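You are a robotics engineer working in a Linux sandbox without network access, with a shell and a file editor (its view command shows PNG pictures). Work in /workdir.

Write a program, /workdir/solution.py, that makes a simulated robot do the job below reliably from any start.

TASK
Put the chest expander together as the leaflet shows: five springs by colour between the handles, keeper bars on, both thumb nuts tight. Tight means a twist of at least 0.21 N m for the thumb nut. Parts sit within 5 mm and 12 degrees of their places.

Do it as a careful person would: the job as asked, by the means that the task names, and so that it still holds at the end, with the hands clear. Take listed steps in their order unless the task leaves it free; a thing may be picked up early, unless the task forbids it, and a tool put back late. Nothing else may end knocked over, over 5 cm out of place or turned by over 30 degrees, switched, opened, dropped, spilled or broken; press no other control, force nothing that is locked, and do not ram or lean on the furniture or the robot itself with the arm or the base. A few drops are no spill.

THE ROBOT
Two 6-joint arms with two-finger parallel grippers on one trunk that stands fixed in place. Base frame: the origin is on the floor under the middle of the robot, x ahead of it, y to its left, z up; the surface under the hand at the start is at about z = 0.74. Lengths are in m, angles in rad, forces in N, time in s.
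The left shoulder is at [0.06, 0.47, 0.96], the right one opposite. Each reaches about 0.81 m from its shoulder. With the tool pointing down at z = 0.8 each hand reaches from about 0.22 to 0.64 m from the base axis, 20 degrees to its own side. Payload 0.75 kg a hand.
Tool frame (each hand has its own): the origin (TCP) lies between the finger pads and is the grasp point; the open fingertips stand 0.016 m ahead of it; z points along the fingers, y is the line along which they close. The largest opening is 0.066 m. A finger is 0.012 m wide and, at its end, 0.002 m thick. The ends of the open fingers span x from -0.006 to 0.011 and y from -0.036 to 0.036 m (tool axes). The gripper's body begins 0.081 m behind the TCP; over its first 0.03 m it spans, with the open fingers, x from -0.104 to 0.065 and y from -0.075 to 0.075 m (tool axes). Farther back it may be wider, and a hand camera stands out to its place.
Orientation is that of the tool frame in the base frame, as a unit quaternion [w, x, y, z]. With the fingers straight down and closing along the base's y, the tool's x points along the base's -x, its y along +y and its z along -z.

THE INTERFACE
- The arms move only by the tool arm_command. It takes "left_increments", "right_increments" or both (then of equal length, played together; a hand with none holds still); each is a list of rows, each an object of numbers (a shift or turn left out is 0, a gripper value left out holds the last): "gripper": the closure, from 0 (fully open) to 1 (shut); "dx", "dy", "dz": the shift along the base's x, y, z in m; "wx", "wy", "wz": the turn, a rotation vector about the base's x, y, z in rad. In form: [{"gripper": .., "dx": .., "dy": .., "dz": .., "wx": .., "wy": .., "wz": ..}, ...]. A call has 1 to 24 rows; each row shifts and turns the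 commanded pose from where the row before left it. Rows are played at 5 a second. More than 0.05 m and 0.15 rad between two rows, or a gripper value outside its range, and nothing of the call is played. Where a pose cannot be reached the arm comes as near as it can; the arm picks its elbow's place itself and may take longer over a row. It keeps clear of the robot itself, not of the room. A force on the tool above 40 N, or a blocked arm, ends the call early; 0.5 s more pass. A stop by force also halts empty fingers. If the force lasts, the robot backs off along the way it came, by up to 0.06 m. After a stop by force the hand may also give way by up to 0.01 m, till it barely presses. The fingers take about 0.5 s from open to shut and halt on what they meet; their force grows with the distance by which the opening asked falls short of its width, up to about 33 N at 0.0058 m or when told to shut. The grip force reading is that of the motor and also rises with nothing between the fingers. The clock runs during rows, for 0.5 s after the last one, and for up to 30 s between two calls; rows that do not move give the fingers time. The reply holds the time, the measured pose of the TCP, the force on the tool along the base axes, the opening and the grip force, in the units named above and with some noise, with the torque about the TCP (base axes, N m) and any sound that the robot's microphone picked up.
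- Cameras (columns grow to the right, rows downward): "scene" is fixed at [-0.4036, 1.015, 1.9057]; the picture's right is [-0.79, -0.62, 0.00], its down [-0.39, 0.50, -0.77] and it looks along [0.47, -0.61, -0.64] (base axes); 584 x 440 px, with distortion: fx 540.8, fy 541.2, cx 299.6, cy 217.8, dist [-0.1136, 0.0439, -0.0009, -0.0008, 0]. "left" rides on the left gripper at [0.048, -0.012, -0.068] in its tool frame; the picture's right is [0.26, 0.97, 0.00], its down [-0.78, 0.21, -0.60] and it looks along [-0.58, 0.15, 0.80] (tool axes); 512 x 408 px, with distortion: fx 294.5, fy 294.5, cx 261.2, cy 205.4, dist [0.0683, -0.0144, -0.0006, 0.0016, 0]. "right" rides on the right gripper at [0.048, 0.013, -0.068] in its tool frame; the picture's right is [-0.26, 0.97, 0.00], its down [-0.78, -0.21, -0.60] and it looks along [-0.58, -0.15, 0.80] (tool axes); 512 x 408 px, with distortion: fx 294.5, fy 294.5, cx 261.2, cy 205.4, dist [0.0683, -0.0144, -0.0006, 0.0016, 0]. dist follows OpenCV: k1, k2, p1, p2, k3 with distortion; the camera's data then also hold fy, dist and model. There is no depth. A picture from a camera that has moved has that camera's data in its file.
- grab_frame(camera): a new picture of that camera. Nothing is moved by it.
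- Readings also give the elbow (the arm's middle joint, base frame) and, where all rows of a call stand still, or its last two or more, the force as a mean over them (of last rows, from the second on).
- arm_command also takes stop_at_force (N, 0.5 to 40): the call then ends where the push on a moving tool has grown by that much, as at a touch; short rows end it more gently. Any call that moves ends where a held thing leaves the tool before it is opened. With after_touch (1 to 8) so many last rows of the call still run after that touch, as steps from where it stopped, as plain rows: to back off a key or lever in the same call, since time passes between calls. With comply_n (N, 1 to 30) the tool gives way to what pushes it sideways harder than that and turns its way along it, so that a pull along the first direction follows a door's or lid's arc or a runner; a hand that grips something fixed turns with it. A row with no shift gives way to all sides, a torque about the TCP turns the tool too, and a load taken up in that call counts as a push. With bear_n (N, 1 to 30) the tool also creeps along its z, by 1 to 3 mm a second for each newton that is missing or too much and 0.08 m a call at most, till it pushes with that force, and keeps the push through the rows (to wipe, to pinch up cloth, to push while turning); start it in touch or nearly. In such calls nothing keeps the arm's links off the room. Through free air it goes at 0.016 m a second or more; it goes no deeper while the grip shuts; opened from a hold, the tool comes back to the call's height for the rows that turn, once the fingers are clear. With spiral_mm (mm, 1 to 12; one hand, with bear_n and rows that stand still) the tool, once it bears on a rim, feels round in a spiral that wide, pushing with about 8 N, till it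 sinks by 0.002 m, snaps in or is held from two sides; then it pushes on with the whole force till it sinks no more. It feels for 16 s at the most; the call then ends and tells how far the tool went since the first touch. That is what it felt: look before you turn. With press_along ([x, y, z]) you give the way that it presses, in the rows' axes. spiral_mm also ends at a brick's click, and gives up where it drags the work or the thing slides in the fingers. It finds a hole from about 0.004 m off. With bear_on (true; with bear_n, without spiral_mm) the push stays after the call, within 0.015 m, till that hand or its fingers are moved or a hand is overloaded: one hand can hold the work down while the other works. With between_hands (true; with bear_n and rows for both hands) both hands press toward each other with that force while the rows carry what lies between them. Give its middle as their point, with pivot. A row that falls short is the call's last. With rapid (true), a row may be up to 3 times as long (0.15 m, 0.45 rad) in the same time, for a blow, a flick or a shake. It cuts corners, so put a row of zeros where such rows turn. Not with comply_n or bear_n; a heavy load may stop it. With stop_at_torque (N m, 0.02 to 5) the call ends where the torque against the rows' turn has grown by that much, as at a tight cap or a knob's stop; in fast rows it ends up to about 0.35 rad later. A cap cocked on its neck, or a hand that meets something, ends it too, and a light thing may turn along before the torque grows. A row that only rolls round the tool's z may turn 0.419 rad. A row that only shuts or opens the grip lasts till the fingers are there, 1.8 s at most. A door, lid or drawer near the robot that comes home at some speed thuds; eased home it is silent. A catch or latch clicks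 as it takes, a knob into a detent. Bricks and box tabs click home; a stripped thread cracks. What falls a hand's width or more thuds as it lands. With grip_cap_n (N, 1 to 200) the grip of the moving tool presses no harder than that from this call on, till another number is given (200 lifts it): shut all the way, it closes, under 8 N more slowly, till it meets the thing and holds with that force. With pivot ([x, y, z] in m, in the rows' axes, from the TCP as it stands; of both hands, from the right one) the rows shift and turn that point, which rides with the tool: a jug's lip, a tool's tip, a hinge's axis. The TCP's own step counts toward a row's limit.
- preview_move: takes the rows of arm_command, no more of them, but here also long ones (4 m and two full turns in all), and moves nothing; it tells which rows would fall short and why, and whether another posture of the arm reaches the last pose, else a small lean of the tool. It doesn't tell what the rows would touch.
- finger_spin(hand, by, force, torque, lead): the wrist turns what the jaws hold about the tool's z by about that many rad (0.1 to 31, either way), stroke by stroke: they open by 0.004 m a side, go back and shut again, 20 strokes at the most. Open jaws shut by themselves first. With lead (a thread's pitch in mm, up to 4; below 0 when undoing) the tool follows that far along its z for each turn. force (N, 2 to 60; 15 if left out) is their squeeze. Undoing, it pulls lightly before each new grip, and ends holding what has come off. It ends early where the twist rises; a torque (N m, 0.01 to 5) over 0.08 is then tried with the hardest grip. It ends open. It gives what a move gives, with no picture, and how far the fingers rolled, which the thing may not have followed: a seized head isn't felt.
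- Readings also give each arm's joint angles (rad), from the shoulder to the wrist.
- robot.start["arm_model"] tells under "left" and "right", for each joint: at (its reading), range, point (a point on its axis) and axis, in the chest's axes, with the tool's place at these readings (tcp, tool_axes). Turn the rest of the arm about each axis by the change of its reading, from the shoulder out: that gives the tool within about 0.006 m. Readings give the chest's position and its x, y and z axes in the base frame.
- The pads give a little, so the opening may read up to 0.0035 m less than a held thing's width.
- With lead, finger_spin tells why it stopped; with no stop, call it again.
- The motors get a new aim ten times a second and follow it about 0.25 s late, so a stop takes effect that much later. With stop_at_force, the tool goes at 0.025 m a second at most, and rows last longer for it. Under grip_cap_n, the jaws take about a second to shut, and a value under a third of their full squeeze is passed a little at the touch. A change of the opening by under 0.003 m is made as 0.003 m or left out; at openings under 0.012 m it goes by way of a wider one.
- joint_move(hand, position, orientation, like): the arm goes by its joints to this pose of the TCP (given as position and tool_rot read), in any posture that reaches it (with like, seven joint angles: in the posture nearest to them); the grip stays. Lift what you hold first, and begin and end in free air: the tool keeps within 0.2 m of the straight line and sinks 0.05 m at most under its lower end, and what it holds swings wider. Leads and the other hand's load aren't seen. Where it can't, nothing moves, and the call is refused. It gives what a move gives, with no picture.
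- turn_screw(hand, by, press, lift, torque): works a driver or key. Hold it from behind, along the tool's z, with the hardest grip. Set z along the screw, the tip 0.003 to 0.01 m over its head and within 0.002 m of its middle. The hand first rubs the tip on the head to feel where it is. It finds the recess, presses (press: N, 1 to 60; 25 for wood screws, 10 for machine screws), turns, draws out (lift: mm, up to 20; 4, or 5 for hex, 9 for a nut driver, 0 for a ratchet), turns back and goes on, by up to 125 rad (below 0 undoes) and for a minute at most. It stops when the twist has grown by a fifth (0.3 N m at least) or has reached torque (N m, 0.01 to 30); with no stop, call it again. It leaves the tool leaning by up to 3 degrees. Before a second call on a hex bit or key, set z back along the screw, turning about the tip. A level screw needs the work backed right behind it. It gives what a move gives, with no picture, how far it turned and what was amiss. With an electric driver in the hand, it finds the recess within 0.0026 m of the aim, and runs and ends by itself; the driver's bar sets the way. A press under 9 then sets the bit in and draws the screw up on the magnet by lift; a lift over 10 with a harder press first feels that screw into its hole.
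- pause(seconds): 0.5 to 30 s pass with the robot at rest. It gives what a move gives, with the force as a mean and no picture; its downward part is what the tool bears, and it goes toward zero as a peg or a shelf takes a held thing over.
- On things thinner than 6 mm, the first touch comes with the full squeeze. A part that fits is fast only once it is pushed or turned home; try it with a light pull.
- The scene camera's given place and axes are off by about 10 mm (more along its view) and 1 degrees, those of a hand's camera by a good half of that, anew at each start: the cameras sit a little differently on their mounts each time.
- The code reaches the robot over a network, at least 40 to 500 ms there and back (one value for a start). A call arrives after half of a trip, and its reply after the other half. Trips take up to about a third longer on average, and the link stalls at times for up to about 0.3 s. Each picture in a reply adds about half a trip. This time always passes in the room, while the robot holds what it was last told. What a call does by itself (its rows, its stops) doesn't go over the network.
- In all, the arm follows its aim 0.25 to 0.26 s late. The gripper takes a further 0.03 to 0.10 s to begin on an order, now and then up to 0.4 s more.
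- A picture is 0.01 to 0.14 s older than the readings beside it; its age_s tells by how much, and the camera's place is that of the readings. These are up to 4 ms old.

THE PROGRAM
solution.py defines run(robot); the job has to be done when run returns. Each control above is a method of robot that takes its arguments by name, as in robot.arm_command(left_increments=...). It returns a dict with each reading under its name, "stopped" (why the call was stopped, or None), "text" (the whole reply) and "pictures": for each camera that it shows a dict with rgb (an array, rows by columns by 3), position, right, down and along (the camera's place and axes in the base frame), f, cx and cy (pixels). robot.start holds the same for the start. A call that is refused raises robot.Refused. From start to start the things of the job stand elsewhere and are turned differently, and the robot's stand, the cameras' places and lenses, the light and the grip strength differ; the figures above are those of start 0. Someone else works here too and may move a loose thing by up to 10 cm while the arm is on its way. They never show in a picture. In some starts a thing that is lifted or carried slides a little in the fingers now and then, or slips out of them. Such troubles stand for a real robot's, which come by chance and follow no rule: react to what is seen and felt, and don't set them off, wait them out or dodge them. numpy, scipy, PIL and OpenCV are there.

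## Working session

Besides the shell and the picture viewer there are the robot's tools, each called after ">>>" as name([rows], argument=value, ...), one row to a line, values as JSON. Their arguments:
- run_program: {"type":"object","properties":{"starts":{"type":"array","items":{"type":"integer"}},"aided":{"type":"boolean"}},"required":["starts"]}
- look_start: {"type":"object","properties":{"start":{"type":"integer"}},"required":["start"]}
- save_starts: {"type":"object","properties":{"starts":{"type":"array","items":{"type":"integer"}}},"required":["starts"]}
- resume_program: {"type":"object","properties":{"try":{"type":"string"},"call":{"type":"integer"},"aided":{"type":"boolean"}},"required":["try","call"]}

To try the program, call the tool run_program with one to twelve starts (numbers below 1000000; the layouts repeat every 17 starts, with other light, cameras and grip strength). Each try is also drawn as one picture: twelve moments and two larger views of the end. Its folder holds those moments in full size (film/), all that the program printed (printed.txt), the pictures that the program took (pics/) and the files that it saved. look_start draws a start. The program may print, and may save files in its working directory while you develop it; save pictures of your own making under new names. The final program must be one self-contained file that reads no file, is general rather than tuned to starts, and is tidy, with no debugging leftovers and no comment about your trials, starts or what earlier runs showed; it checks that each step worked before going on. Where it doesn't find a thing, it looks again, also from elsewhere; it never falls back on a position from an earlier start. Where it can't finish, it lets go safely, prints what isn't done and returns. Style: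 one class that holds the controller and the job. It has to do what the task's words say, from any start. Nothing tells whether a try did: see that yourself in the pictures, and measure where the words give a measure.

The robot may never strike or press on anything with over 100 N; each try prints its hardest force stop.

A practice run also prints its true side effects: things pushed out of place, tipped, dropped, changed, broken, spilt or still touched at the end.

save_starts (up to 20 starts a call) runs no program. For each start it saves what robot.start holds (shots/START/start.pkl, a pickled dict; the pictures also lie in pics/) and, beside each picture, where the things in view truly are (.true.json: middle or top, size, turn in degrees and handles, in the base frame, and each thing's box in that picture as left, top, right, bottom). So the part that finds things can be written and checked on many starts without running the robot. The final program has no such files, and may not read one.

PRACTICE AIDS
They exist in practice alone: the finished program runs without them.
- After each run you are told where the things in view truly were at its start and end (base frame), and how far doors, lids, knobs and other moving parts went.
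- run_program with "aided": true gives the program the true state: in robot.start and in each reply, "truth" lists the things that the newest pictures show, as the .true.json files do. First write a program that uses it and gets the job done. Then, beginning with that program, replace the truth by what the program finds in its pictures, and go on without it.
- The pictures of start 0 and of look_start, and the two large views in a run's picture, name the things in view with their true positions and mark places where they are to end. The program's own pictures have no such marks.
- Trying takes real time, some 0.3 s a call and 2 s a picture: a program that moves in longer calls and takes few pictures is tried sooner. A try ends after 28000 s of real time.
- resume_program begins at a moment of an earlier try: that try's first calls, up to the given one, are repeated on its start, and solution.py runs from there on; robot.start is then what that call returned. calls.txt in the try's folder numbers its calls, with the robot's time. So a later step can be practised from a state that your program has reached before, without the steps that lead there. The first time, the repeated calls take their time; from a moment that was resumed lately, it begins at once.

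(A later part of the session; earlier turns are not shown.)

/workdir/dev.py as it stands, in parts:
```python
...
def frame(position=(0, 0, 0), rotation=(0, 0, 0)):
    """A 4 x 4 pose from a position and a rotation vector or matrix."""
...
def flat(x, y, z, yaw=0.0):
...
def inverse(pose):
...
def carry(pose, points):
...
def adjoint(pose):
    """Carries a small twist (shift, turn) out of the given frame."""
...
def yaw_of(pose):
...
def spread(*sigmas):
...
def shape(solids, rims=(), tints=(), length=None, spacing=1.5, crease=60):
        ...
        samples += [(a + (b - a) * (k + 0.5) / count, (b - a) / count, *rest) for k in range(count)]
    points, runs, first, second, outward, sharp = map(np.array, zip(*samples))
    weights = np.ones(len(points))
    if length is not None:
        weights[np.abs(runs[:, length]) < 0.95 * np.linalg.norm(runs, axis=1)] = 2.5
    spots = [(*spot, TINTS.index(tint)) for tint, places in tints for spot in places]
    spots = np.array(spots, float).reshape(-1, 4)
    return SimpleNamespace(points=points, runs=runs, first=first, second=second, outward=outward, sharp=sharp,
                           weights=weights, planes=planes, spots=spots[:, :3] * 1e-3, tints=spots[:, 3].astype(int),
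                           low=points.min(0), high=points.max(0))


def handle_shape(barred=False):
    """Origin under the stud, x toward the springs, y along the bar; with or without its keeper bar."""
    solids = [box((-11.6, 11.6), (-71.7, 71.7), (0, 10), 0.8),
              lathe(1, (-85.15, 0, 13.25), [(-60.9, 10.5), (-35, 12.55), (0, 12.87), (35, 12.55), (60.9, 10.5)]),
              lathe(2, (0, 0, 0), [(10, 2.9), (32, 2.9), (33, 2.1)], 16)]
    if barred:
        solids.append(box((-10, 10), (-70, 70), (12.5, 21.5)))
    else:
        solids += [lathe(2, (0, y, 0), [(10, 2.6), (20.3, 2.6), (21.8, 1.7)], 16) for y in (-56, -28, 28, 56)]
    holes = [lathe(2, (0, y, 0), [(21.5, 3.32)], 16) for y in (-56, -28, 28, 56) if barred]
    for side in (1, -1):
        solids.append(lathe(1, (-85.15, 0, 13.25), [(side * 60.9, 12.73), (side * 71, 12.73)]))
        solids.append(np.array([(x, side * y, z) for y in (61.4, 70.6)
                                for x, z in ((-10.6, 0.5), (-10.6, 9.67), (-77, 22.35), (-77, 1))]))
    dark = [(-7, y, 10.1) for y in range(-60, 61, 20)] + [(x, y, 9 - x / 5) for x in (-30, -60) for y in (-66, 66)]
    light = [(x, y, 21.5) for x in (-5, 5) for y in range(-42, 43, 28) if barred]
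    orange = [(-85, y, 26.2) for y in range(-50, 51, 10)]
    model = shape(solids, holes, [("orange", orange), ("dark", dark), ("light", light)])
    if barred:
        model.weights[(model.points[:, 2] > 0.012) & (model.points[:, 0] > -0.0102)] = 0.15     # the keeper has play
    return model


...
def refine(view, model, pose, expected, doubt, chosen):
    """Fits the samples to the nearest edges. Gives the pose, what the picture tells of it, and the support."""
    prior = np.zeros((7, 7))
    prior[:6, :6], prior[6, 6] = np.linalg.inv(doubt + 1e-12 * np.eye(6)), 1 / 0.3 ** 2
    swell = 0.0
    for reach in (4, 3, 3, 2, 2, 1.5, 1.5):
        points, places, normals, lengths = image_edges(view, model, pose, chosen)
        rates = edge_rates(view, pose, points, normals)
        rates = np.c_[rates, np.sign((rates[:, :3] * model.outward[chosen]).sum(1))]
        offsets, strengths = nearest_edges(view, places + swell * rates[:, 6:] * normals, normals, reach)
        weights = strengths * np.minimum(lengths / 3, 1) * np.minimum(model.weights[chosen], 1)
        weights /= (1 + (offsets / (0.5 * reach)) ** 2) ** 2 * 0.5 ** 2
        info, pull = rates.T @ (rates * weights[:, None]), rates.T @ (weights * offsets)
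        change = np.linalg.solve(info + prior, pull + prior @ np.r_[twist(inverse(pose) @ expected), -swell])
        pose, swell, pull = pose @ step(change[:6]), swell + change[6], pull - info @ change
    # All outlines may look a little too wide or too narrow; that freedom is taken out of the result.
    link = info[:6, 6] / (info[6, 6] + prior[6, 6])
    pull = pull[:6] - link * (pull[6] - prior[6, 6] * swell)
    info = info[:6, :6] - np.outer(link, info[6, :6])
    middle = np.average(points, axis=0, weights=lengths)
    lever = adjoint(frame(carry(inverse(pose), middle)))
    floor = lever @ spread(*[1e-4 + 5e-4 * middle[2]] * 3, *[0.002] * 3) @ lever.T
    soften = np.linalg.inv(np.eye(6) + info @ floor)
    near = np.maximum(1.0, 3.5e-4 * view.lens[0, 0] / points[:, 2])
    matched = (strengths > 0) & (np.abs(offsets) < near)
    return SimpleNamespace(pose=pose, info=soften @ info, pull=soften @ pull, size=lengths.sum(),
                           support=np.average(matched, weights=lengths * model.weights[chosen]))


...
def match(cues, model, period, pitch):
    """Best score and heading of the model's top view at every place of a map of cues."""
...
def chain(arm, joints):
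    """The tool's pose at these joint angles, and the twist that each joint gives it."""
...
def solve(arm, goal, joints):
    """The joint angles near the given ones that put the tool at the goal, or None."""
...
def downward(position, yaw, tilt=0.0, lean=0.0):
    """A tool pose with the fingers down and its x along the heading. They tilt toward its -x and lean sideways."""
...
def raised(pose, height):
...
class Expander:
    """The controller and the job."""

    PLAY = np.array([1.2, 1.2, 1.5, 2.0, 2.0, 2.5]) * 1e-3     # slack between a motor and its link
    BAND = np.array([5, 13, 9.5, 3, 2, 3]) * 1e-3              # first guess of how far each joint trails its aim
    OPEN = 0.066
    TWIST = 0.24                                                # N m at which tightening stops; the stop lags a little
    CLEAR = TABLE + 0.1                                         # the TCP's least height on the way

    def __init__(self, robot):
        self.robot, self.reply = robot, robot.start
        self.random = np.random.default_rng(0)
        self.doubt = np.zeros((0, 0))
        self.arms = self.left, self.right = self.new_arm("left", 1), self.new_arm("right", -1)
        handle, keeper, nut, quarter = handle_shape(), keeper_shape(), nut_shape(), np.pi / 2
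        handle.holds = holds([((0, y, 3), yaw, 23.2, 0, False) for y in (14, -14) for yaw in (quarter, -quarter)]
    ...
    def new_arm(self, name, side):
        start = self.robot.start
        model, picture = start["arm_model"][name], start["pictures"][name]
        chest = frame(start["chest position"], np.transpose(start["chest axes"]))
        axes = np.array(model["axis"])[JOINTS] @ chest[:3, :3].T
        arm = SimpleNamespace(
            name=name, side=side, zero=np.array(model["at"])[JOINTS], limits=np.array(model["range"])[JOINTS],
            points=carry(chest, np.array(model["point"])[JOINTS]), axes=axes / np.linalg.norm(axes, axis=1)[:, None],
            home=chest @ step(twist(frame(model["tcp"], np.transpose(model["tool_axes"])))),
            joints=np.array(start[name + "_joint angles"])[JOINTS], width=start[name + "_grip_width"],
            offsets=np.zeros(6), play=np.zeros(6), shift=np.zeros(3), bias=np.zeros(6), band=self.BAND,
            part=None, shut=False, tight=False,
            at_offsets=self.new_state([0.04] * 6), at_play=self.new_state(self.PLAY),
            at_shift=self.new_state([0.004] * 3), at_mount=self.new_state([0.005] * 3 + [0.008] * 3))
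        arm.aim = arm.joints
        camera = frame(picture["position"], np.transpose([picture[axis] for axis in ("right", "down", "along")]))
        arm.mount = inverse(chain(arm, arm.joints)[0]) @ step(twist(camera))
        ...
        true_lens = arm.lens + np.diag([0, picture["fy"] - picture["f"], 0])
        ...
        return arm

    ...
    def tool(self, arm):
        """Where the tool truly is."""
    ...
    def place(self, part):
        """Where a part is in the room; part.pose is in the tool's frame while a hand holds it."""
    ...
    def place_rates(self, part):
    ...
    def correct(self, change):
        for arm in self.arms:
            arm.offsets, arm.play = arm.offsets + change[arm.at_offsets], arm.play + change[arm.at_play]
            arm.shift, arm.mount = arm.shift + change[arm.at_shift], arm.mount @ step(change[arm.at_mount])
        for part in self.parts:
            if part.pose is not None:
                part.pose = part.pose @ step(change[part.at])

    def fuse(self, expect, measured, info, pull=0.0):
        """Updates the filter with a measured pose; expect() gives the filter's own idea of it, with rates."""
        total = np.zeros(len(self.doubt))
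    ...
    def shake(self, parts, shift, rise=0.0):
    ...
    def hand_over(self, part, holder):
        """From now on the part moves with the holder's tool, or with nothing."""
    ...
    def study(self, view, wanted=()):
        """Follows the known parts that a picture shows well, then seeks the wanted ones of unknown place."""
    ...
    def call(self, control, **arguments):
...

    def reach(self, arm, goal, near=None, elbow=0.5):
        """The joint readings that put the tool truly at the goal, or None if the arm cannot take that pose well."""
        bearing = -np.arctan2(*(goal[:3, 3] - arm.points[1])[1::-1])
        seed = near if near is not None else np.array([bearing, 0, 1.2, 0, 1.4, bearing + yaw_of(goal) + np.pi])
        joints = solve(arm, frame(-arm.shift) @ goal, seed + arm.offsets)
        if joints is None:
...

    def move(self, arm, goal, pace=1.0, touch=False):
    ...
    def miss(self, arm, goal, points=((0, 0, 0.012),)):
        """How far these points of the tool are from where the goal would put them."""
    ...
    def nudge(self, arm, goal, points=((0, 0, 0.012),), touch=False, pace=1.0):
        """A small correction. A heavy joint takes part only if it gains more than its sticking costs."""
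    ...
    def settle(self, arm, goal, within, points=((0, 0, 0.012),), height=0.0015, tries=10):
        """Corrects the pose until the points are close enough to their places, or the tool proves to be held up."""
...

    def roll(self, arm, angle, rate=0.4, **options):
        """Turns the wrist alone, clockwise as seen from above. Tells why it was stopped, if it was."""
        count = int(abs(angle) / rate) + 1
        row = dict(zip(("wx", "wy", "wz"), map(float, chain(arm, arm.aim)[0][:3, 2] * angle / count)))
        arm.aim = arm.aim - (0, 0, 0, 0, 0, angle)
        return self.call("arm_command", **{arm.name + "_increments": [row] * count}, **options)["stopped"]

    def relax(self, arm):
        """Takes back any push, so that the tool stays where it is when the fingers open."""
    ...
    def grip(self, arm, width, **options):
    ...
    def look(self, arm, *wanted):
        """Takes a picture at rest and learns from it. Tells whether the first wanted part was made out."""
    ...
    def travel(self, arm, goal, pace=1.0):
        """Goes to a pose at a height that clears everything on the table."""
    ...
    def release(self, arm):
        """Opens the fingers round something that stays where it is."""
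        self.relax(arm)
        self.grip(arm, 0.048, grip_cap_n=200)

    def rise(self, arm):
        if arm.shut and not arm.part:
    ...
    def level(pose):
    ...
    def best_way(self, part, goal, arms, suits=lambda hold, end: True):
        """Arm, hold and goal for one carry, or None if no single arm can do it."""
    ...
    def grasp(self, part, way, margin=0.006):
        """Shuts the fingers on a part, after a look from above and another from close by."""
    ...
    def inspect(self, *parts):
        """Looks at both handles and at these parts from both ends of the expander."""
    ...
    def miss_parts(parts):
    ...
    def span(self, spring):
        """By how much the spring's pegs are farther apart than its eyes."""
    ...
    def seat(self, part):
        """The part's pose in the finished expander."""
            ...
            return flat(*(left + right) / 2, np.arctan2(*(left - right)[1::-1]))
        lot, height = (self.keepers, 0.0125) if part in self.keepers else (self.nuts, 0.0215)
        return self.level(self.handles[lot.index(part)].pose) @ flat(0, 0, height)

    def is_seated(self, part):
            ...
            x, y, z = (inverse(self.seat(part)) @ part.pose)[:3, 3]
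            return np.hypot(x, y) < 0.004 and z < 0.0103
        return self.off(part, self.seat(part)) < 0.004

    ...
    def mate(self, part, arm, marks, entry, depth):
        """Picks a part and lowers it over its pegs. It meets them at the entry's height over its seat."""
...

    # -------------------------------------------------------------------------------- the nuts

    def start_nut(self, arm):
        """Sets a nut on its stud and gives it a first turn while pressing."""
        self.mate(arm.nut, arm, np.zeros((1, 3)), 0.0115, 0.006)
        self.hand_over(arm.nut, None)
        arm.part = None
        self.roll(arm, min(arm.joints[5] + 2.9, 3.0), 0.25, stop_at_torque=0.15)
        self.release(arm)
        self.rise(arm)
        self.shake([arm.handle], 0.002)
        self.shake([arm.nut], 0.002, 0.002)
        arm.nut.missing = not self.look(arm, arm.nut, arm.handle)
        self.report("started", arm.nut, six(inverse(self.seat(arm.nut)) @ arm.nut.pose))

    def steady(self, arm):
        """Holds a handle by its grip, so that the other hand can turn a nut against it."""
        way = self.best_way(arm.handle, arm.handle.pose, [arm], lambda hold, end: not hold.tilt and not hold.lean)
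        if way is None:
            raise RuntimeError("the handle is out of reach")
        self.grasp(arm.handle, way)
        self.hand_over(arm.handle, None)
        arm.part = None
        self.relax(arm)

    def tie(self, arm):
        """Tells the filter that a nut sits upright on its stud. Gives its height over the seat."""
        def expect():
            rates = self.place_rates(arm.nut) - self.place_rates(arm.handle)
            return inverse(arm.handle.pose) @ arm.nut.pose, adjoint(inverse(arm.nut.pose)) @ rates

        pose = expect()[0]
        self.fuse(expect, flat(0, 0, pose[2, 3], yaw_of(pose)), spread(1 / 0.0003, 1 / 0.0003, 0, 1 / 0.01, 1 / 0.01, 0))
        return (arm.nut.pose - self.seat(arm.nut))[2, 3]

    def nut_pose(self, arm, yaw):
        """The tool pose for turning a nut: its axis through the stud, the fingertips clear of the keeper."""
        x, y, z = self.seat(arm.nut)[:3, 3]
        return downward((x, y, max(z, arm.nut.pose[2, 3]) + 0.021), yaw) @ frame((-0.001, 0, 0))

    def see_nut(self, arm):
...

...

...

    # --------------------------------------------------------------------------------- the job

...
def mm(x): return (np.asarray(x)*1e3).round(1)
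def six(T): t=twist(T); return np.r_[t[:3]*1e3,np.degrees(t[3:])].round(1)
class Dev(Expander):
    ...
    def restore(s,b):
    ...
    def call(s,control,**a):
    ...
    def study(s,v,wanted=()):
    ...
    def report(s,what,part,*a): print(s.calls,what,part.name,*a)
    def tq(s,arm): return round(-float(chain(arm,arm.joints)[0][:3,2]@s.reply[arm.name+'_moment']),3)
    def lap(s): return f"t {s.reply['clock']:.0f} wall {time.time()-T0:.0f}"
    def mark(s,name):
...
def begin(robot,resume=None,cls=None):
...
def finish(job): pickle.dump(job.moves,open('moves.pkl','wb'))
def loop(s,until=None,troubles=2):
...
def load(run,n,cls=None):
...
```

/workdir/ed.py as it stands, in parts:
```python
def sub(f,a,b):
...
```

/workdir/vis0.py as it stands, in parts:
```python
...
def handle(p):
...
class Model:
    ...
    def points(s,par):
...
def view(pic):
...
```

View /workdir/tmp/m.png

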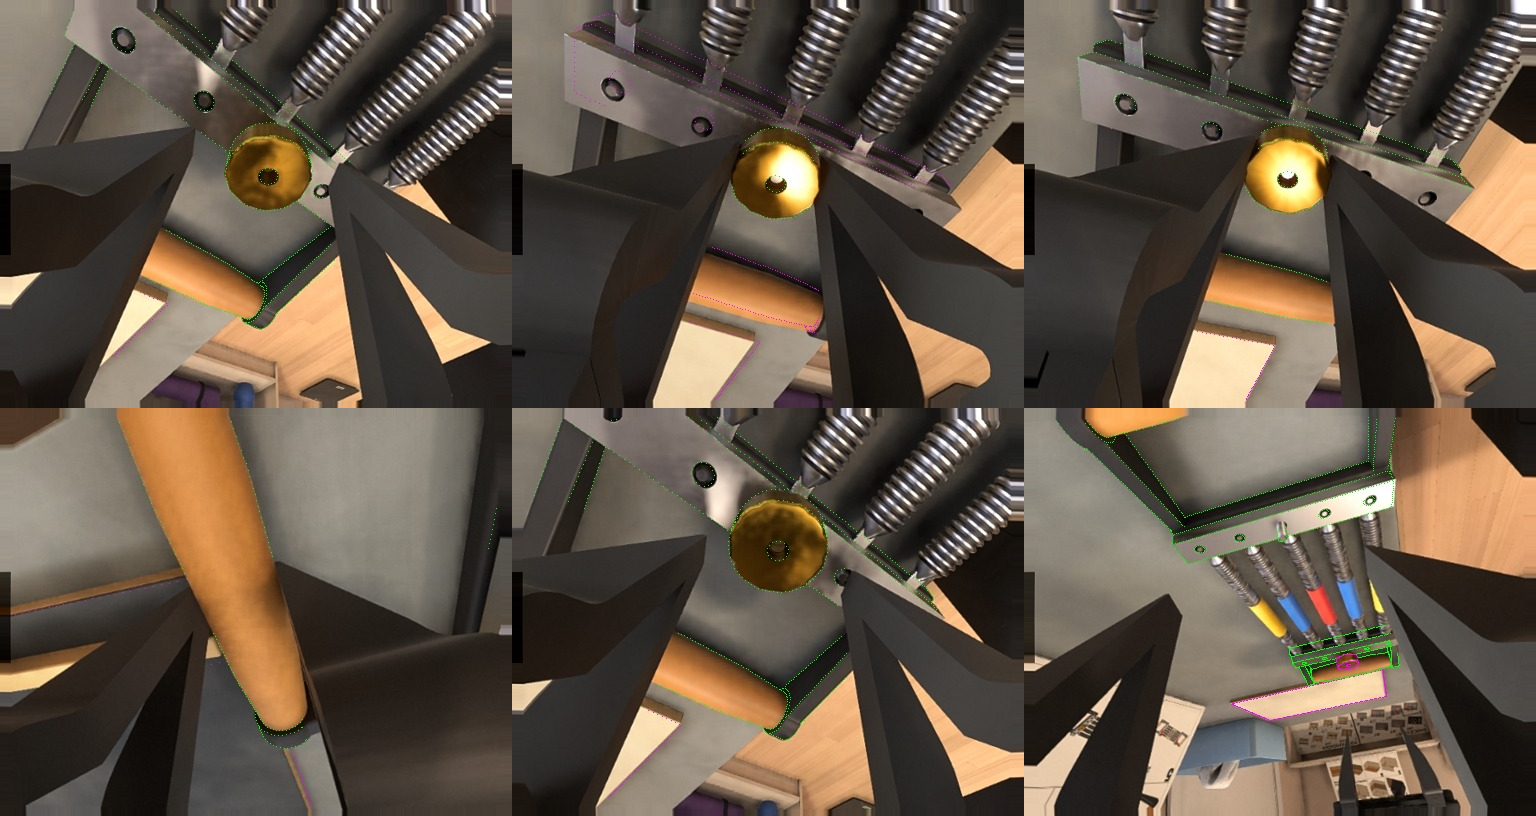

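```bash
cd /workdir; cat > t12.py <<'E'
import pickle,numpy as np,sys,glob,builtins
from dev import *
print=builtins.print
for f in sorted(glob.glob('shots/*/start.pkl'),key=lambda f:int(f.split('/')[1])):
    st=pickle.load(open(f,'rb')); s=Expander.__new__(Expander); s.robot=SimpleNamespace(start=st); s.doubt=np.zeros((0,0)); o=[]
    for name,side in (('left',1),('right',-1)):
        arm=s.new_arm(name,side); T=chain(arm,arm.joints)[0]
        aim=solve(arm,downward(T[:3,3]+(0,0,0.007),np.pi),arm.joints); o+=[T[:3,3].round(2),mm(aim-arm.joints).round(0)]
    print(f.split('/')[1],*o)
st=pickle.load(open('runs/013_start0/start.pkl','rb')); s=Dev(SimpleNamespace(start=st))
for arm,d0 in zip(s.arms,([0.6,-11.3,-7.1,0.8,-5.3,1.7],[2.1,-12.7,1.3,1.3,-10.2,-2.2])):
    A,B=chain(arm,arm.joints)[0],chain(arm,arm.joints+np.array(d0)*1e-3)[0]; print(mm((B-A)[:3,3]),six(inverse(downward(B[:3,3],np.pi))@B))
E
OMP_NUM_THREADS=1 python3 t12.py
```

```text
0 [0.33 0.11 1.02] [  1. -18.   4.  -1. -10.   4.] [ 0.31 -0.17  1.04] [ -0. -15.  -4.   1.  -2.   4.]
1 [0.31 0.17 1.08] [ -0. -12.  -8.   1.  -0.   2.] [ 0.34 -0.08  1.03] [ -0. -18.   7.   1. -12.   6.]
2 [0.36 0.21 1.03] [ -0. -17.  -1.   0.  -5.   2.] [ 0.33 -0.13  1.01] [ -0. -16.  -1.   1.  -3.   2.]
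3 [0.28 0.05 1.06] [  0. -16.   2.  -1. -10.   4.] [ 0.31 -0.17  1.08] [ -0.  -9. -12.   1.   4.   3.]
4 [0.44 0.35 1.04] [ -0. -14.  -6.   0.   1.   2.] [ 0.34 -0.08  1.02] [  0. -20.   8.  -1. -14.   7.]
5 [0.28 0.08 1.07] [  0. -13.  -3.  -1.  -5.   2.] [ 0.31 -0.18  1.07] [ -0. -12.  -9.   1.   1.   2.]
6 [0.32 0.14 1.04] [  1. -15.  -2.  -1.  -5.   4.] [ 0.33 -0.14  1.01] [ -0. -16.  -1.   1.  -3.   6.]
7 [0.31 0.17 1.08] [ -0. -11. -10.   1.   1.  -0.] [ 0.28 -0.08  1.08] [ -0. -11.  -7.   1.  -2.   6.]
8 [0.34 0.24 1.05] [ -0. -14.  -7.   0.   1.   3.] [ 0.33 -0.11  0.98] [  1. -19.   5.  -1.  -8.   5.]
9 [0.28 0.08 1.05] [  1. -15.  -1.  -1.  -6.   7.] [ 0.37 -0.2   1.  ] [ -0. -18.   1.   0.  -5.   4.]
10 [0.3  0.18 1.07] [ -0. -14.  -6.   1.  -3.   1.] [ 0.34 -0.11  0.99] [  0. -18.   3.  -1.  -7.   7.]
11 [0.31 0.73 0.97] [  0. -24.   6.  -1. -10.  -2.] [ 0.34 -0.11  1.03] [  1. -14.  -2.  -1.  -4.   3.]
12 [0.34 0.1  1.04] [  1. -17.   3.  -1. -10.   6.] [ 0.4  -0.29  0.99] [ -0. -18.  -0.   0.  -2.   4.]
13 [0.38 0.16 0.97] [  1. -19.   5.  -2.  -8.   6.] [ 0.38 -0.17  0.98] [  1. -19.   4.  -1.  -7.   5.]
14 [0.38 0.24 0.99] [  1. -18.  -0.  -2.  -3.   6.] [ 0.28 -0.06  1.03] [  1. -14.  -1.  -1.  -5.   5.]
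15 [0.36 0.21 1.02] [  1. -17.  -1.  -2.  -4.   4.] [ 0.28 -0.05  1.05] [  0. -14.  -1.  -1.  -6.   7.]
16 [0.31 0.17 1.07] [ -0. -14.  -5.   0.  -4.   3.] [ 0.34 -0.08  1.02] [  0. -18.   5.  -1. -10.   7.]
[ 0.8 -1.7  7.2] [0.  0.  0.  0.1 0.1 0.1]
[-0.4  1.2  4.6] [ 0.   0.   0.  -0.   0.  -0.5]
```

```bash
cd /workdir; cat > /tmp/e.py <<'E'
import sys; sys.path.insert(0,'/workdir')
from ed import sub
sub('b_filter.py','''        arm.aim = arm.joints
''','''        # The hand is told to point straight down at the start, and sags a little below that.
        arm.aim = solve(arm, downward(chain(arm, arm.joints)[0][:3, 3] + (0, 0, 0.006), np.pi), arm.joints)
        arm.bias = self.SAG
''')
sub('b_filter.py','''shift=np.zeros(3), bias=np.zeros(6), band=self.BAND,
            part=None, shut=False, tight=False,
''','''shift=np.zeros(3), band=self.BAND, bias=self.SAG,
            part=None, shut=False, tight=False,
''')
sub('b_filter.py','''        arm.bias = self.SAG
''','')
sub('a_geom.py','''    OPEN = 0.066
    TWIST = 0.24                                                # N m at which tightening stops; the stop lags a little
''','''    SAG = np.array([0, -12, -6, 0, -6, 0]) * 1e-3               # and of how far it hangs off its aim
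    OPEN = 0.066
    TWIST = 0.28                                                # N m that the nuts get beyond all friction
''')
sub('c_motion.py','''            for arm in self.arms:
                if arm.name + "_increments" in arguments:
                    arm.aim = arm.joints
''','''            for arm in self.arms:
                arm.aim = arm.joints
''')
sub('c_motion.py','''        seed = near if near is not None else np.array([bearing, 0, 1.2, 0, 1.4, bearing + yaw_of(goal) + np.pi])
''','''        seed = np.array([arm.side * bearing, 0, 1.2, 0, 1.4, arm.side * (bearing + yaw_of(goal) + np.pi)])
''')
sub('c_motion.py','def reach(self, arm, goal, near=None, elbow=0.5):','def reach(self, arm, goal, elbow=0.5):')
sub('c_motion.py','''    def roll(self, arm, angle, rate=0.4, **options):
        """Turns the wrist alone, clockwise as seen from above. Tells why it was stopped, if it was."""
        count = int(abs(angle) / rate) + 1
        row = dict(zip(("wx", "wy", "wz"), map(float, chain(arm, arm.aim)[0][:3, 2] * angle / count)))
        arm.aim = arm.aim - (0, 0, 0, 0, 0, angle)
        return self.call("arm_command", **{arm.name + "_increments": [row] * count}, **options)["stopped"]
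''','''    def roll(self, arm, angle, rate=0.4, still=0, **options):
        """Turns the wrist alone, clockwise as seen from above. Tells why it was stopped, if it was."""
        count = min(int(abs(angle) / rate) + 1, 24)
        row = dict(zip(("wx", "wy", "wz"), map(float, chain(arm, arm.aim)[0][:3, 2] * angle / count)))
        arm.aim = arm.aim - (0, 0, 0, 0, 0, arm.side * angle)
        rows = [row] * count + [{"dx": 0.0}] * still
        return self.call("arm_command", **{arm.name + "_increments": rows}, **options)["stopped"]

    @staticmethod
    def wound(arm):
        """How far the wrist stands anticlockwise of the middle of its range."""
        return arm.side * arm.joints[5]
''')
sub('c_motion.py','''        self.grip(arm, 0.048, grip_cap_n=200)

    def rise''','''        for part in self.parts:
            if part.holder is arm:
                self.hand_over(part, None)
        self.grip(arm, 0.048, grip_cap_n=200)

    def rise''')
sub('a_geom.py','''        model.weights[(model.points[:, 2] > 0.012) & (model.points[:, 0] > -0.0102)] = 0.15     # the keeper has play
''','''        model.trust = np.where((model.points[:, 2] > 0.012) & (model.points[:, 0] > -0.0102), 0.15, 1)     # it has play
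''')
sub('a_geom.py','''                           weights=weights, planes''','''                           weights=weights, trust=weights, planes''')
sub('a_geom.py','''np.minimum(model.weights[chosen], 1)''','''np.minimum(model.trust[chosen], 1)''')
sub('a_geom.py','''support=np.average(matched, weights=lengths * model.weights[chosen]))''','''support=max(np.average(matched, weights=lengths * w[chosen]) for w in (model.weights, model.trust)))''')
E
python3 /tmp/e.py; grep -n "weights \*=\|weights =" src/a_geom.py; python3 build.py; cat > t12.py <<'E'
import pickle,numpy as np,sys,glob,builtins,re
import dev
from dev import *
print=builtins.print
for l in open('runs/020_start0/log.txt'):
    m=re.match(r'   L(\d+) (.) .*',l)
    if not m or int(m[1])<660 or m[2]!='l': continue
    s,v=load('runs/020_start0',int(m[1])); arm=v.arm
    Expander.study(s,v,[arm.nut,arm.handle])
    print(l.strip(),'->',[(p.name[:2],round(v.fits[id(p)].support,2),v.fits[id(p)].level) for p in (arm.handle,arm.nut) if id(p) in v.fits],six(arm.handle.pose))
E
OMP_NUM_THREADS=1 python3 t12.py
```

```text
120:    weights = np.ones(len(points))
190:    model.weights *= np.isin(np.round(model.points[:, 2] * 1e3, 2), (8, 18))        # only the upper edges stand out
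206:    model.weights *= (z > -0.016) | inner
327:    weights = np.r_[np.full(120, 1 / 120), np.full(len(spots), 0.4 / max(len(model.spots), 1))]
353:        weights = strengths * np.minimum(lengths / 3, 1) * np.minimum(model.trust[chosen], 1)
388:    weights = np.r_[np.full(60, 1 / 60), np.full(len(model.spots), 0.6 / len(model.spots))].astype(np.float32)
L661 l ok *ha87/0 *th85/0 -> [('ha', np.float64(0.87), 0), ('th', np.float64(0.85), 0)] [357.6  58.2 740.   -0.1   0.2 -93. ]
L684 l ok *ha80/0 *th84/1 -> [('ha', np.float64(0.76), 0), ('th', np.float64(0.82), 0)] [355.3  59.6 740.   -0.1   0.2 -93.2]
L688 l ok *ha84/0 *th88/0 -> [('ha', np.float64(0.84), 0), ('th', np.float64(0.88), 0)] [356.6  58.8 740.   -0.1   0.2 -93.1]
L701 l ok *ha84/0 *th84/0 -> [('ha', np.float64(0.84), 0), ('th', np.float64(0.84), 0)] [355.8  57.7 740.   -0.1   0.2 -93.7]
L714 l ok *ha82/0 *th84/0 -> [('ha', np.float64(0.82), 0), ('th', np.float64(0.84), 0)] [355.6  59.2 740.   -0.1   0.2 -93.5]
L724 l ok *ha84/0 *th80/0 -> [('ha', np.float64(0.84), 0), ('th', np.float64(0.8), 0)] [351.2  59.6 740.   -0.1   0.2 -94.3]
L733 l ok *ha82/0 *th81/0 -> [('ha', np.float64(0.82), 0), ('th', np.float64(0.81), 0)] [346.7  59.6 740.   -0.1   0.2 -94.4]
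L744 l ok *ha85/0 *th82/0 -> [('ha', np.float64(0.87), 0), ('th', np.float64(0.81), 0)] [351.8  59.5 740.   -0.1   0.2 -94.5]
L756 l ok *ha85/2 *th84/2 -> [('ha', np.float64(0.8), 2), ('th', np.float64(0.84), 1)] [358.5  51.  740.   -0.1   0.2 -92. ]
L766 l ok *ha76/3 *th87/3 -> [('ha', np.float64(0.76), 3), ('th', np.float64(0.85), 3)] [373.2  46.6 740.   -0.1   0.2 -94.7]
L781 l ok *ha68/0 *th93/2 -> [('ha', np.float64(0.77), 0), ('th', np.float64(0.9), 1)] [369.   41.9 740.   -0.1   0.2 -93.5]
L786 l ok *ha74/0 *th90/2 -> [('ha', np.float64(0.72), 0), ('th', np.float64(0.91), 1)] [369.6  41.1 739.9  -0.1   0.2 -93.6]
L791 l ok *ha74/0 *th89/2 -> [('ha', np.float64(0.74), 0), ('th', np.float64(0.91), 1)] [377.4  46.  739.8  -0.1   0.1 -92.8]
L796 l ok *ha75/0 *th91/1 -> [('ha', np.float64(0.74), 0), ('th', np.float64(0.91), 1)] [377.9  46.2 739.7  -0.1   0.1 -92.8]
L801 l ok *ha74/0 *th90/1 -> [('ha', np.float64(0.73), 0), ('th', np.float64(0.91), 1)] [373.5  43.7 739.7  -0.2   0.1 -93. ]
L807 l ok *ha81/0 *th85/0 -> [('ha', np.float64(0.81), 0), ('th', np.float64(0.88), 0)] [378.9  43.8 739.6  -0.2   0.1 -92.3]
L816 l ok *ha74/0 *ha87/0 th89/0 -> [('ha', np.float64(0.87), 0), ('th', np.float64(0.88), 0)] [381.9  44.3 739.6  -0.2   0.1 -93.8]
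L843 l ok *ha78/0 *th71/0 -> [('ha', np.float64(0.78), 0), ('th', np.float64(0.74), 0)] [374.5  39.7 739.6  -0.2   0.1 -95.4]
L847 l ok *ha79/0 *th92/0 -> [('ha', np.float64(0.79), 0), ('th', np.float64(0.91), 0)] [375.7  38.4 739.6  -0.2   0.2 -95.2]
L859 l ok *ha-- *th84/0 -> [('ha', np.float64(0.72), 0), ('th', np.float64(0.86), 1)] [375.6  38.5 739.6  -0.2   0.2 -94.3]
L871 l ok be100/0 *ha90/0 th89/0 -> [('ha', np.float64(0.9), 0), ('th', np.float64(0.89), 0)] [367.7  36.9 739.6  -0.2   0.1 -94.8]
L889 l ok ha77/0 *ha76/0 *th76/0 -> [('ha', np.float64(0.76), 0), ('th', np.float64(0.77), 0)] [366.7  36.9 739.6  -0.2   0.1 -94.9]
L893 l ok *ha86/0 *th78/0 -> [('ha', np.float64(0.86), 0), ('th', np.float64(0.78), 0)] [367.1  36.4 739.6  -0.2   0.1 -95. ]
L907 l ok *ha83/0 *th91/0 -> [('ha', np.float64(0.83), 0), ('th', np.float64(0.91), 0)] [366.7  37.6 739.6  -0.2   0.1 -95.5]
L918 l ok *ha75/0 *th86/1 -> [('ha', np.float64(0.75), 0), ('th', np.float64(0.88), 1)] [364.   36.  739.6  -0.2   0.1 -95.3]
L923 l ok *ha78/0 *th84/0 -> [('ha', np.float64(0.82), 0), ('th', np.float64(0.86), 1)] [364.1  36.8 739.6  -0.2   0.1 -92.4]
L928 l ok *ha79/0 *th81/0 -> [('ha', np.float64(0.81), 0), ('th', np.float64(0.81), 0)] [365.3  37.1 739.6  -0.2   0.1 -91.9]
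L933 l ok *ha79/0 *th83/0 -> [('ha', np.float64(0.82), 0), ('th', np.float64(0.81), 0)] [365.2  37.3 739.6  -0.2   0.1 -91.8]
L938 l ok *ha84/0 *th86/0 -> [('ha', np.float64(0.84), 0), ('th', np.float64(0.86), 0)] [361.8  36.4 739.6  -0.2   0.1 -91.5]
L947 l ok *ha-- *ha95/3 -> [('ha', np.float64(0.95), 3), ('th', np.float64(0.89), 3)] [338.4  35.2 739.7  -0.2   0.1 -88.1]
```

```bash
cd /workdir; cat > /tmp/e.py <<'E'
s=open('/workdir/src/f_job.py').read()
a=s.index('    # -------------------------------------------------------------------------------- the nuts')
b=s.index('    # --------------------------------------------------------------------------------- the job')
s=s[:a]+'''    # -------------------------------------------------------------------------------- the nuts

    def start_nut(self, arm):
        """Sets a nut on its stud and gives it a first turn while pressing."""
        self.mate(arm.nut, arm, np.zeros((1, 3)), 0.0115, 0.0055)
        self.hand_over(arm.nut, None)
        arm.part = None
        self.roll(arm, min(self.wound(arm) + 2.9, 3.0), 0.25, stop_at_torque=0.15)
        self.rise(arm)
        self.shake([arm.handle], 0.002)
        self.shake([arm.nut], 0.002, 0.002)
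        arm.nut.missing = not self.look(arm, arm.nut, arm.handle)
        self.report("started", arm.nut, six(inverse(self.seat(arm.nut)) @ arm.nut.pose))

    def steady(self, arm):
        """Holds a handle by its grip, so that the other hand can turn a nut against it."""
        way = self.best_way(arm.handle, arm.handle.pose, [arm], lambda hold, end: not hold.tilt and not hold.lean)
        if way is None:
            raise RuntimeError("the handle is out of reach")
        self.grasp(arm.handle, way)
        arm.part = None
        self.relax(arm)

    def tie(self, arm):
        """Tells the filter that a nut sits upright on its stud."""
        def expect():
            rates = self.place_rates(arm.nut) - self.place_rates(arm.handle)
            return inverse(arm.handle.pose) @ arm.nut.pose, adjoint(inverse(arm.nut.pose)) @ rates

        pose = expect()[0]
        self.fuse(expect, flat(0, 0, pose[2, 3], yaw_of(pose)), spread(1 / 0.0003, 1 / 0.0003, 0, 1 / 0.01, 1 / 0.01, 0))

    def jostle(self, arm, held=False):
        """Allows for a nut and its handle having moved together; while held, the nut has followed the fingers."""
        shift = frame((carry(self.tool(arm), self.NUT) - arm.nut.pose[:3, 3]) * (held, held, 0))
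        arm.nut.pose, arm.handle.pose = shift @ arm.nut.pose, shift @ arm.handle.pose
        self.shake([arm.nut], 0.003, 0.0015)
        self.shake([arm.handle], 0.003)
        self.tie(arm)

    def see_nut(self, arm):
        """Looks at a nut on its stud. Gives its height over the seat."""
        if not self.look(arm, arm.nut, arm.handle):
            self.miss_parts([arm.nut, arm.handle])
        self.tie(arm)
        return (arm.nut.pose - self.seat(arm.nut))[2, 3]

    def nut_pose(self, arm, yaw):
        """The tool pose for turning a nut, with the fingertips clear of the keeper."""
        x, y, z = self.seat(arm.nut)[:3, 3]
        return downward((x, y, max(z, arm.nut.pose[2, 3])), yaw) @ frame(-self.NUT)

    def take_nut(self, arm, wound, force):
        """Winds the open hand back, centres it on the nut and shuts it. Gives the nut's height."""
        self.roll(arm, self.wound(arm) - wound)
        height = self.see_nut(arm)
        goal = self.nut_pose(arm, yaw_of(self.tool(arm)))
        self.settle(arm, goal, 0.0012, tries=6)
        self.relax(arm)
        self.report("take", arm.nut, mm(height), mm(carry(inverse(self.tool(arm)), arm.nut.pose[:3, 3])), six(arm.handle.pose), self.lap())
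        if np.linalg.norm(self.miss(arm, goal)) > 0.005:
            raise RuntimeError("the fingers do not get to it")
        self.grip(arm, 0.0, grip_cap_n=force)
        if not 0.021 < arm.width < 0.03:
            raise RuntimeError("the fingers missed it")
        return height

    def leave_nut(self, arm):
        self.jostle(arm, held=True)
        self.release(arm)

    def run_down(self, arm):
        """Turns a nut stroke by stroke with a light grip until it bears on the keeper. Keeps the stud in its place."""
        home, low = self.level(arm.handle.pose), 0
        for _ in range(14):
            height = self.take_nut(arm, 2.9, 20)
            aside = carry(inverse(home), carry(self.tool(arm), self.NUT))[1]
            shift = -aside * home[:3, 1] * (abs(aside) > 0.004) - (0, 0, 0.003 * (height > 0.0063))
            if shift.any():
                self.nudge(arm, frame(shift) @ self.tool(arm), touch=True, pace=0.5)
            stopped = self.roll(arm, self.wound(arm) + 2.9, 0.25, stop_at_torque=0.07)
            self.report("stroke", arm.nut, mm(shift), mm(self.miss(arm, self.nut_pose(arm, 0))), self.wound(arm), arm.width, self.tq(arm))
            if stopped:
                self.relax(self.other(arm))
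            self.leave_nut(arm)
            low += height < 0.0015
            if stopped and height < 0.0025 or low > 2:
                return
        raise RuntimeError("it does not run down")

    def skew(self, arm):
        """How far the other handle's stud lies beside the middle line of an arm's handle."""
        return (inverse(self.level(self.place(arm.handle))) @ self.place(self.other(arm).handle))[1, 3]

    def square(self, arm, skew):
        """Takes up the play of the eyes, which sets the handles parallel. The first nut to be tight also fixes
        the angle of the springs, so until then the holding hand steers that angle to the given skew."""
        other = self.other(arm)
        push = self.place(other.handle)[:3, 0] * (0.008 if other.tight else -0.008)
        for _ in range(2):
            self.nudge(other, frame(push) @ self.tool(other), touch=True, pace=0.4)
            self.report("drawn", arm.nut, six(self.place(other.handle)), mm(self.miss(arm, self.nut_pose(arm, 0))), self.reply[other.name + "_contact_force"], self.reply[arm.name + "_contact_force"])
        for _ in range(0 if other.tight else 4):
            self.look(other, other.handle)
            self.jostle(arm, held=True)
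            self.see_nut(arm)
            self.report("skew", arm.nut, mm(self.skew(arm)), mm(self.skew(other)), mm(carry(inverse(self.tool(arm)), arm.nut.pose[:3, 3])))
            if id(arm.handle) not in self.view.fits or abs(self.skew(arm) - skew) < 0.0012:
                break
            self.roll(other, np.clip((skew - self.skew(arm)) / 0.325, -0.1, 0.1), 0.03)

    def tighten(self, arm, skew):
        """Backs a nut off, squares the expander and turns the nut in, step by step, until the twist has risen enough."""
        self.take_nut(arm, 1.5, 200)
        self.roll(arm, -1.1, 0.15)
        arm.tight = False
        self.square(arm, skew)
        twists = []
        while not arm.tight and len(twists) < 45 and arm.width > 0.021:
            self.roll(arm, 0.05, still=2)
            twists.append(-chain(arm, arm.joints)[0][:3, 2] @ self.reply[arm.name + "_moment"])
            arm.tight = len(twists) > 7 and twists[-1] > np.median(twists[1:7]) + self.TWIST
        self.report("tightened", arm.nut, np.round(twists, 2), self.wound(arm), arm.width)
        self.leave_nut(arm)
        arm.tight &= self.see_nut(arm) < 0.0025

    def fasten(self, arm):
        """Runs a started nut down and tightens it. If that leaves the expander out of square, it tightens anew."""
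        other, skew = self.other(arm), 0.0
        for _ in range(3):
            self.steady(other)
            yaw = yaw_of(arm.handle.pose) + np.pi
            self.travel(arm, raised(self.nut_pose(arm, yaw), 0.02))
            self.grip(arm, 0.048)
            self.jostle(arm)
            self.see_nut(arm)
            self.move(arm, raised(self.nut_pose(arm, yaw), 0.003), pace=0.5)
            if not arm.tight:
                self.run_down(arm)
            self.tighten(arm, skew)
            self.rise(other)
            self.rise(arm)
            self.shake([other.handle], 0.003)
            self.jostle(arm)
            self.inspect()
            self.report("square", arm.nut, mm(self.skew(arm)), mm(self.skew(other)), mm(self.span(self.springs[2])), arm.tight)
            if not arm.tight:
                raise RuntimeError("it does not get tight")
            if max(abs(self.skew(arm)), abs(self.skew(other))) < 0.003:
                return
            skew -= 0.7 * self.skew(arm)

'''+s[b:]
open('/workdir/src/f_job.py','w').write(s)
import sys; sys.path.insert(0,'/workdir')
from ed import sub
sub('f_job.py','(self.nuts, 0.0215)','(self.nuts, 0.022)')
sub('f_job.py','z < 0.0103','z < 0.0098')
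sub('a_geom.py','''    OPEN = 0.066
''','''    OPEN = 0.066
    NUT = np.array([0.0025, 0, 0.021])                          # the foot of a nut that is turned, in the tool frame
''')
E
python3 /tmp/e.py
cat > src/x8.py <<'E'
def tr(s,arm):
    r=s.robot.grab_frame(camera=arm.name); s.calls+=1
    print('     T',[(t['name'][-3:],t['centre'],t['yaw']) for t in r.get('truth',[]) if 'handle' in t['name'] or 'nut' in t['name']])
def run(robot):
    s=begin(robot,'/workdir/runs/017_start0/M_tight.pkl'); s.keep=True
    pickle.dump(s.start0,open('start.pkl','wb'))
    for arm, handle, keeper, nut in zip(s.arms, s.handles, s.keepers, s.nuts):
        arm.handle, arm.keeper, arm.nut, arm.shut, arm.tight, arm.bias = handle, keeper, nut, False, False, s.SAG
    s.right.aim=s.right.joints; s.right.shut=True; s.left.tight=True
    print([p.name for p in s.parts],[p.holder and p.holder.name for p in s.parts],s.right.part,[h.model is s.barred for h in s.handles])
    try:
        s.rise(s.right); s.grip(s.right,s.OPEN); s.shake(s.handles,0.004); s.jostle(s.left); s.inspect()
        print('skew',mm(s.skew(s.left)),mm(s.skew(s.right)))
        s.fasten(s.left); tr(s,s.left)
        loop(s,troubles=1); s.mark('end'); tr(s,s.left); tr(s,s.right)
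    except Exception: traceback.print_exc(); s.mark('end')
    finish(s)
E
python3 build.py z_dev.py x8.py; OMP_NUM_THREADS=1 python3 -c "
from dev import *
import builtins
d=pickle.load(open('runs/017_start0/M_tight.pkl','rb')); s=Dev(SimpleNamespace(start=d['start'])); s.restore(d['state'])
builtins.print([p.name for p in s.parts],[p.holder and p.holder.name for p in s.parts],s.right.part,[h.model is s.barred for h in s.handles],mm(s.left.aim-s.left.joints),mm(s.left.bias))
for arm in s.arms: builtins.print(arm.joints,s.reach(arm,s.tool(arm)))
"; OMP_NUM_THREADS=1 python3 -m py_compile solution.py
```

```text
['beige board', 'dark board', 'handle', 'handle', 'thumb nut', 'thumb nut'] [None, None, None, None, None, None] None [True, True] [ -4.4 -29.3   6.2  16.9  -4.  -28. ] [ -4.6 -14.6  18.5  18.4  -8.3 -33.7]
[0.977 0.634 1.358 0.058 1.07  2.164] [0.97688658 0.63400109 1.35800058 0.05797173 1.06999995 2.164     ]
[ 0.585  0.443  2.047 -0.031  0.714  0.532] [ 0.58475533  0.44304477  2.04700121 -0.03079444  0.71385767  0.53075589]
```

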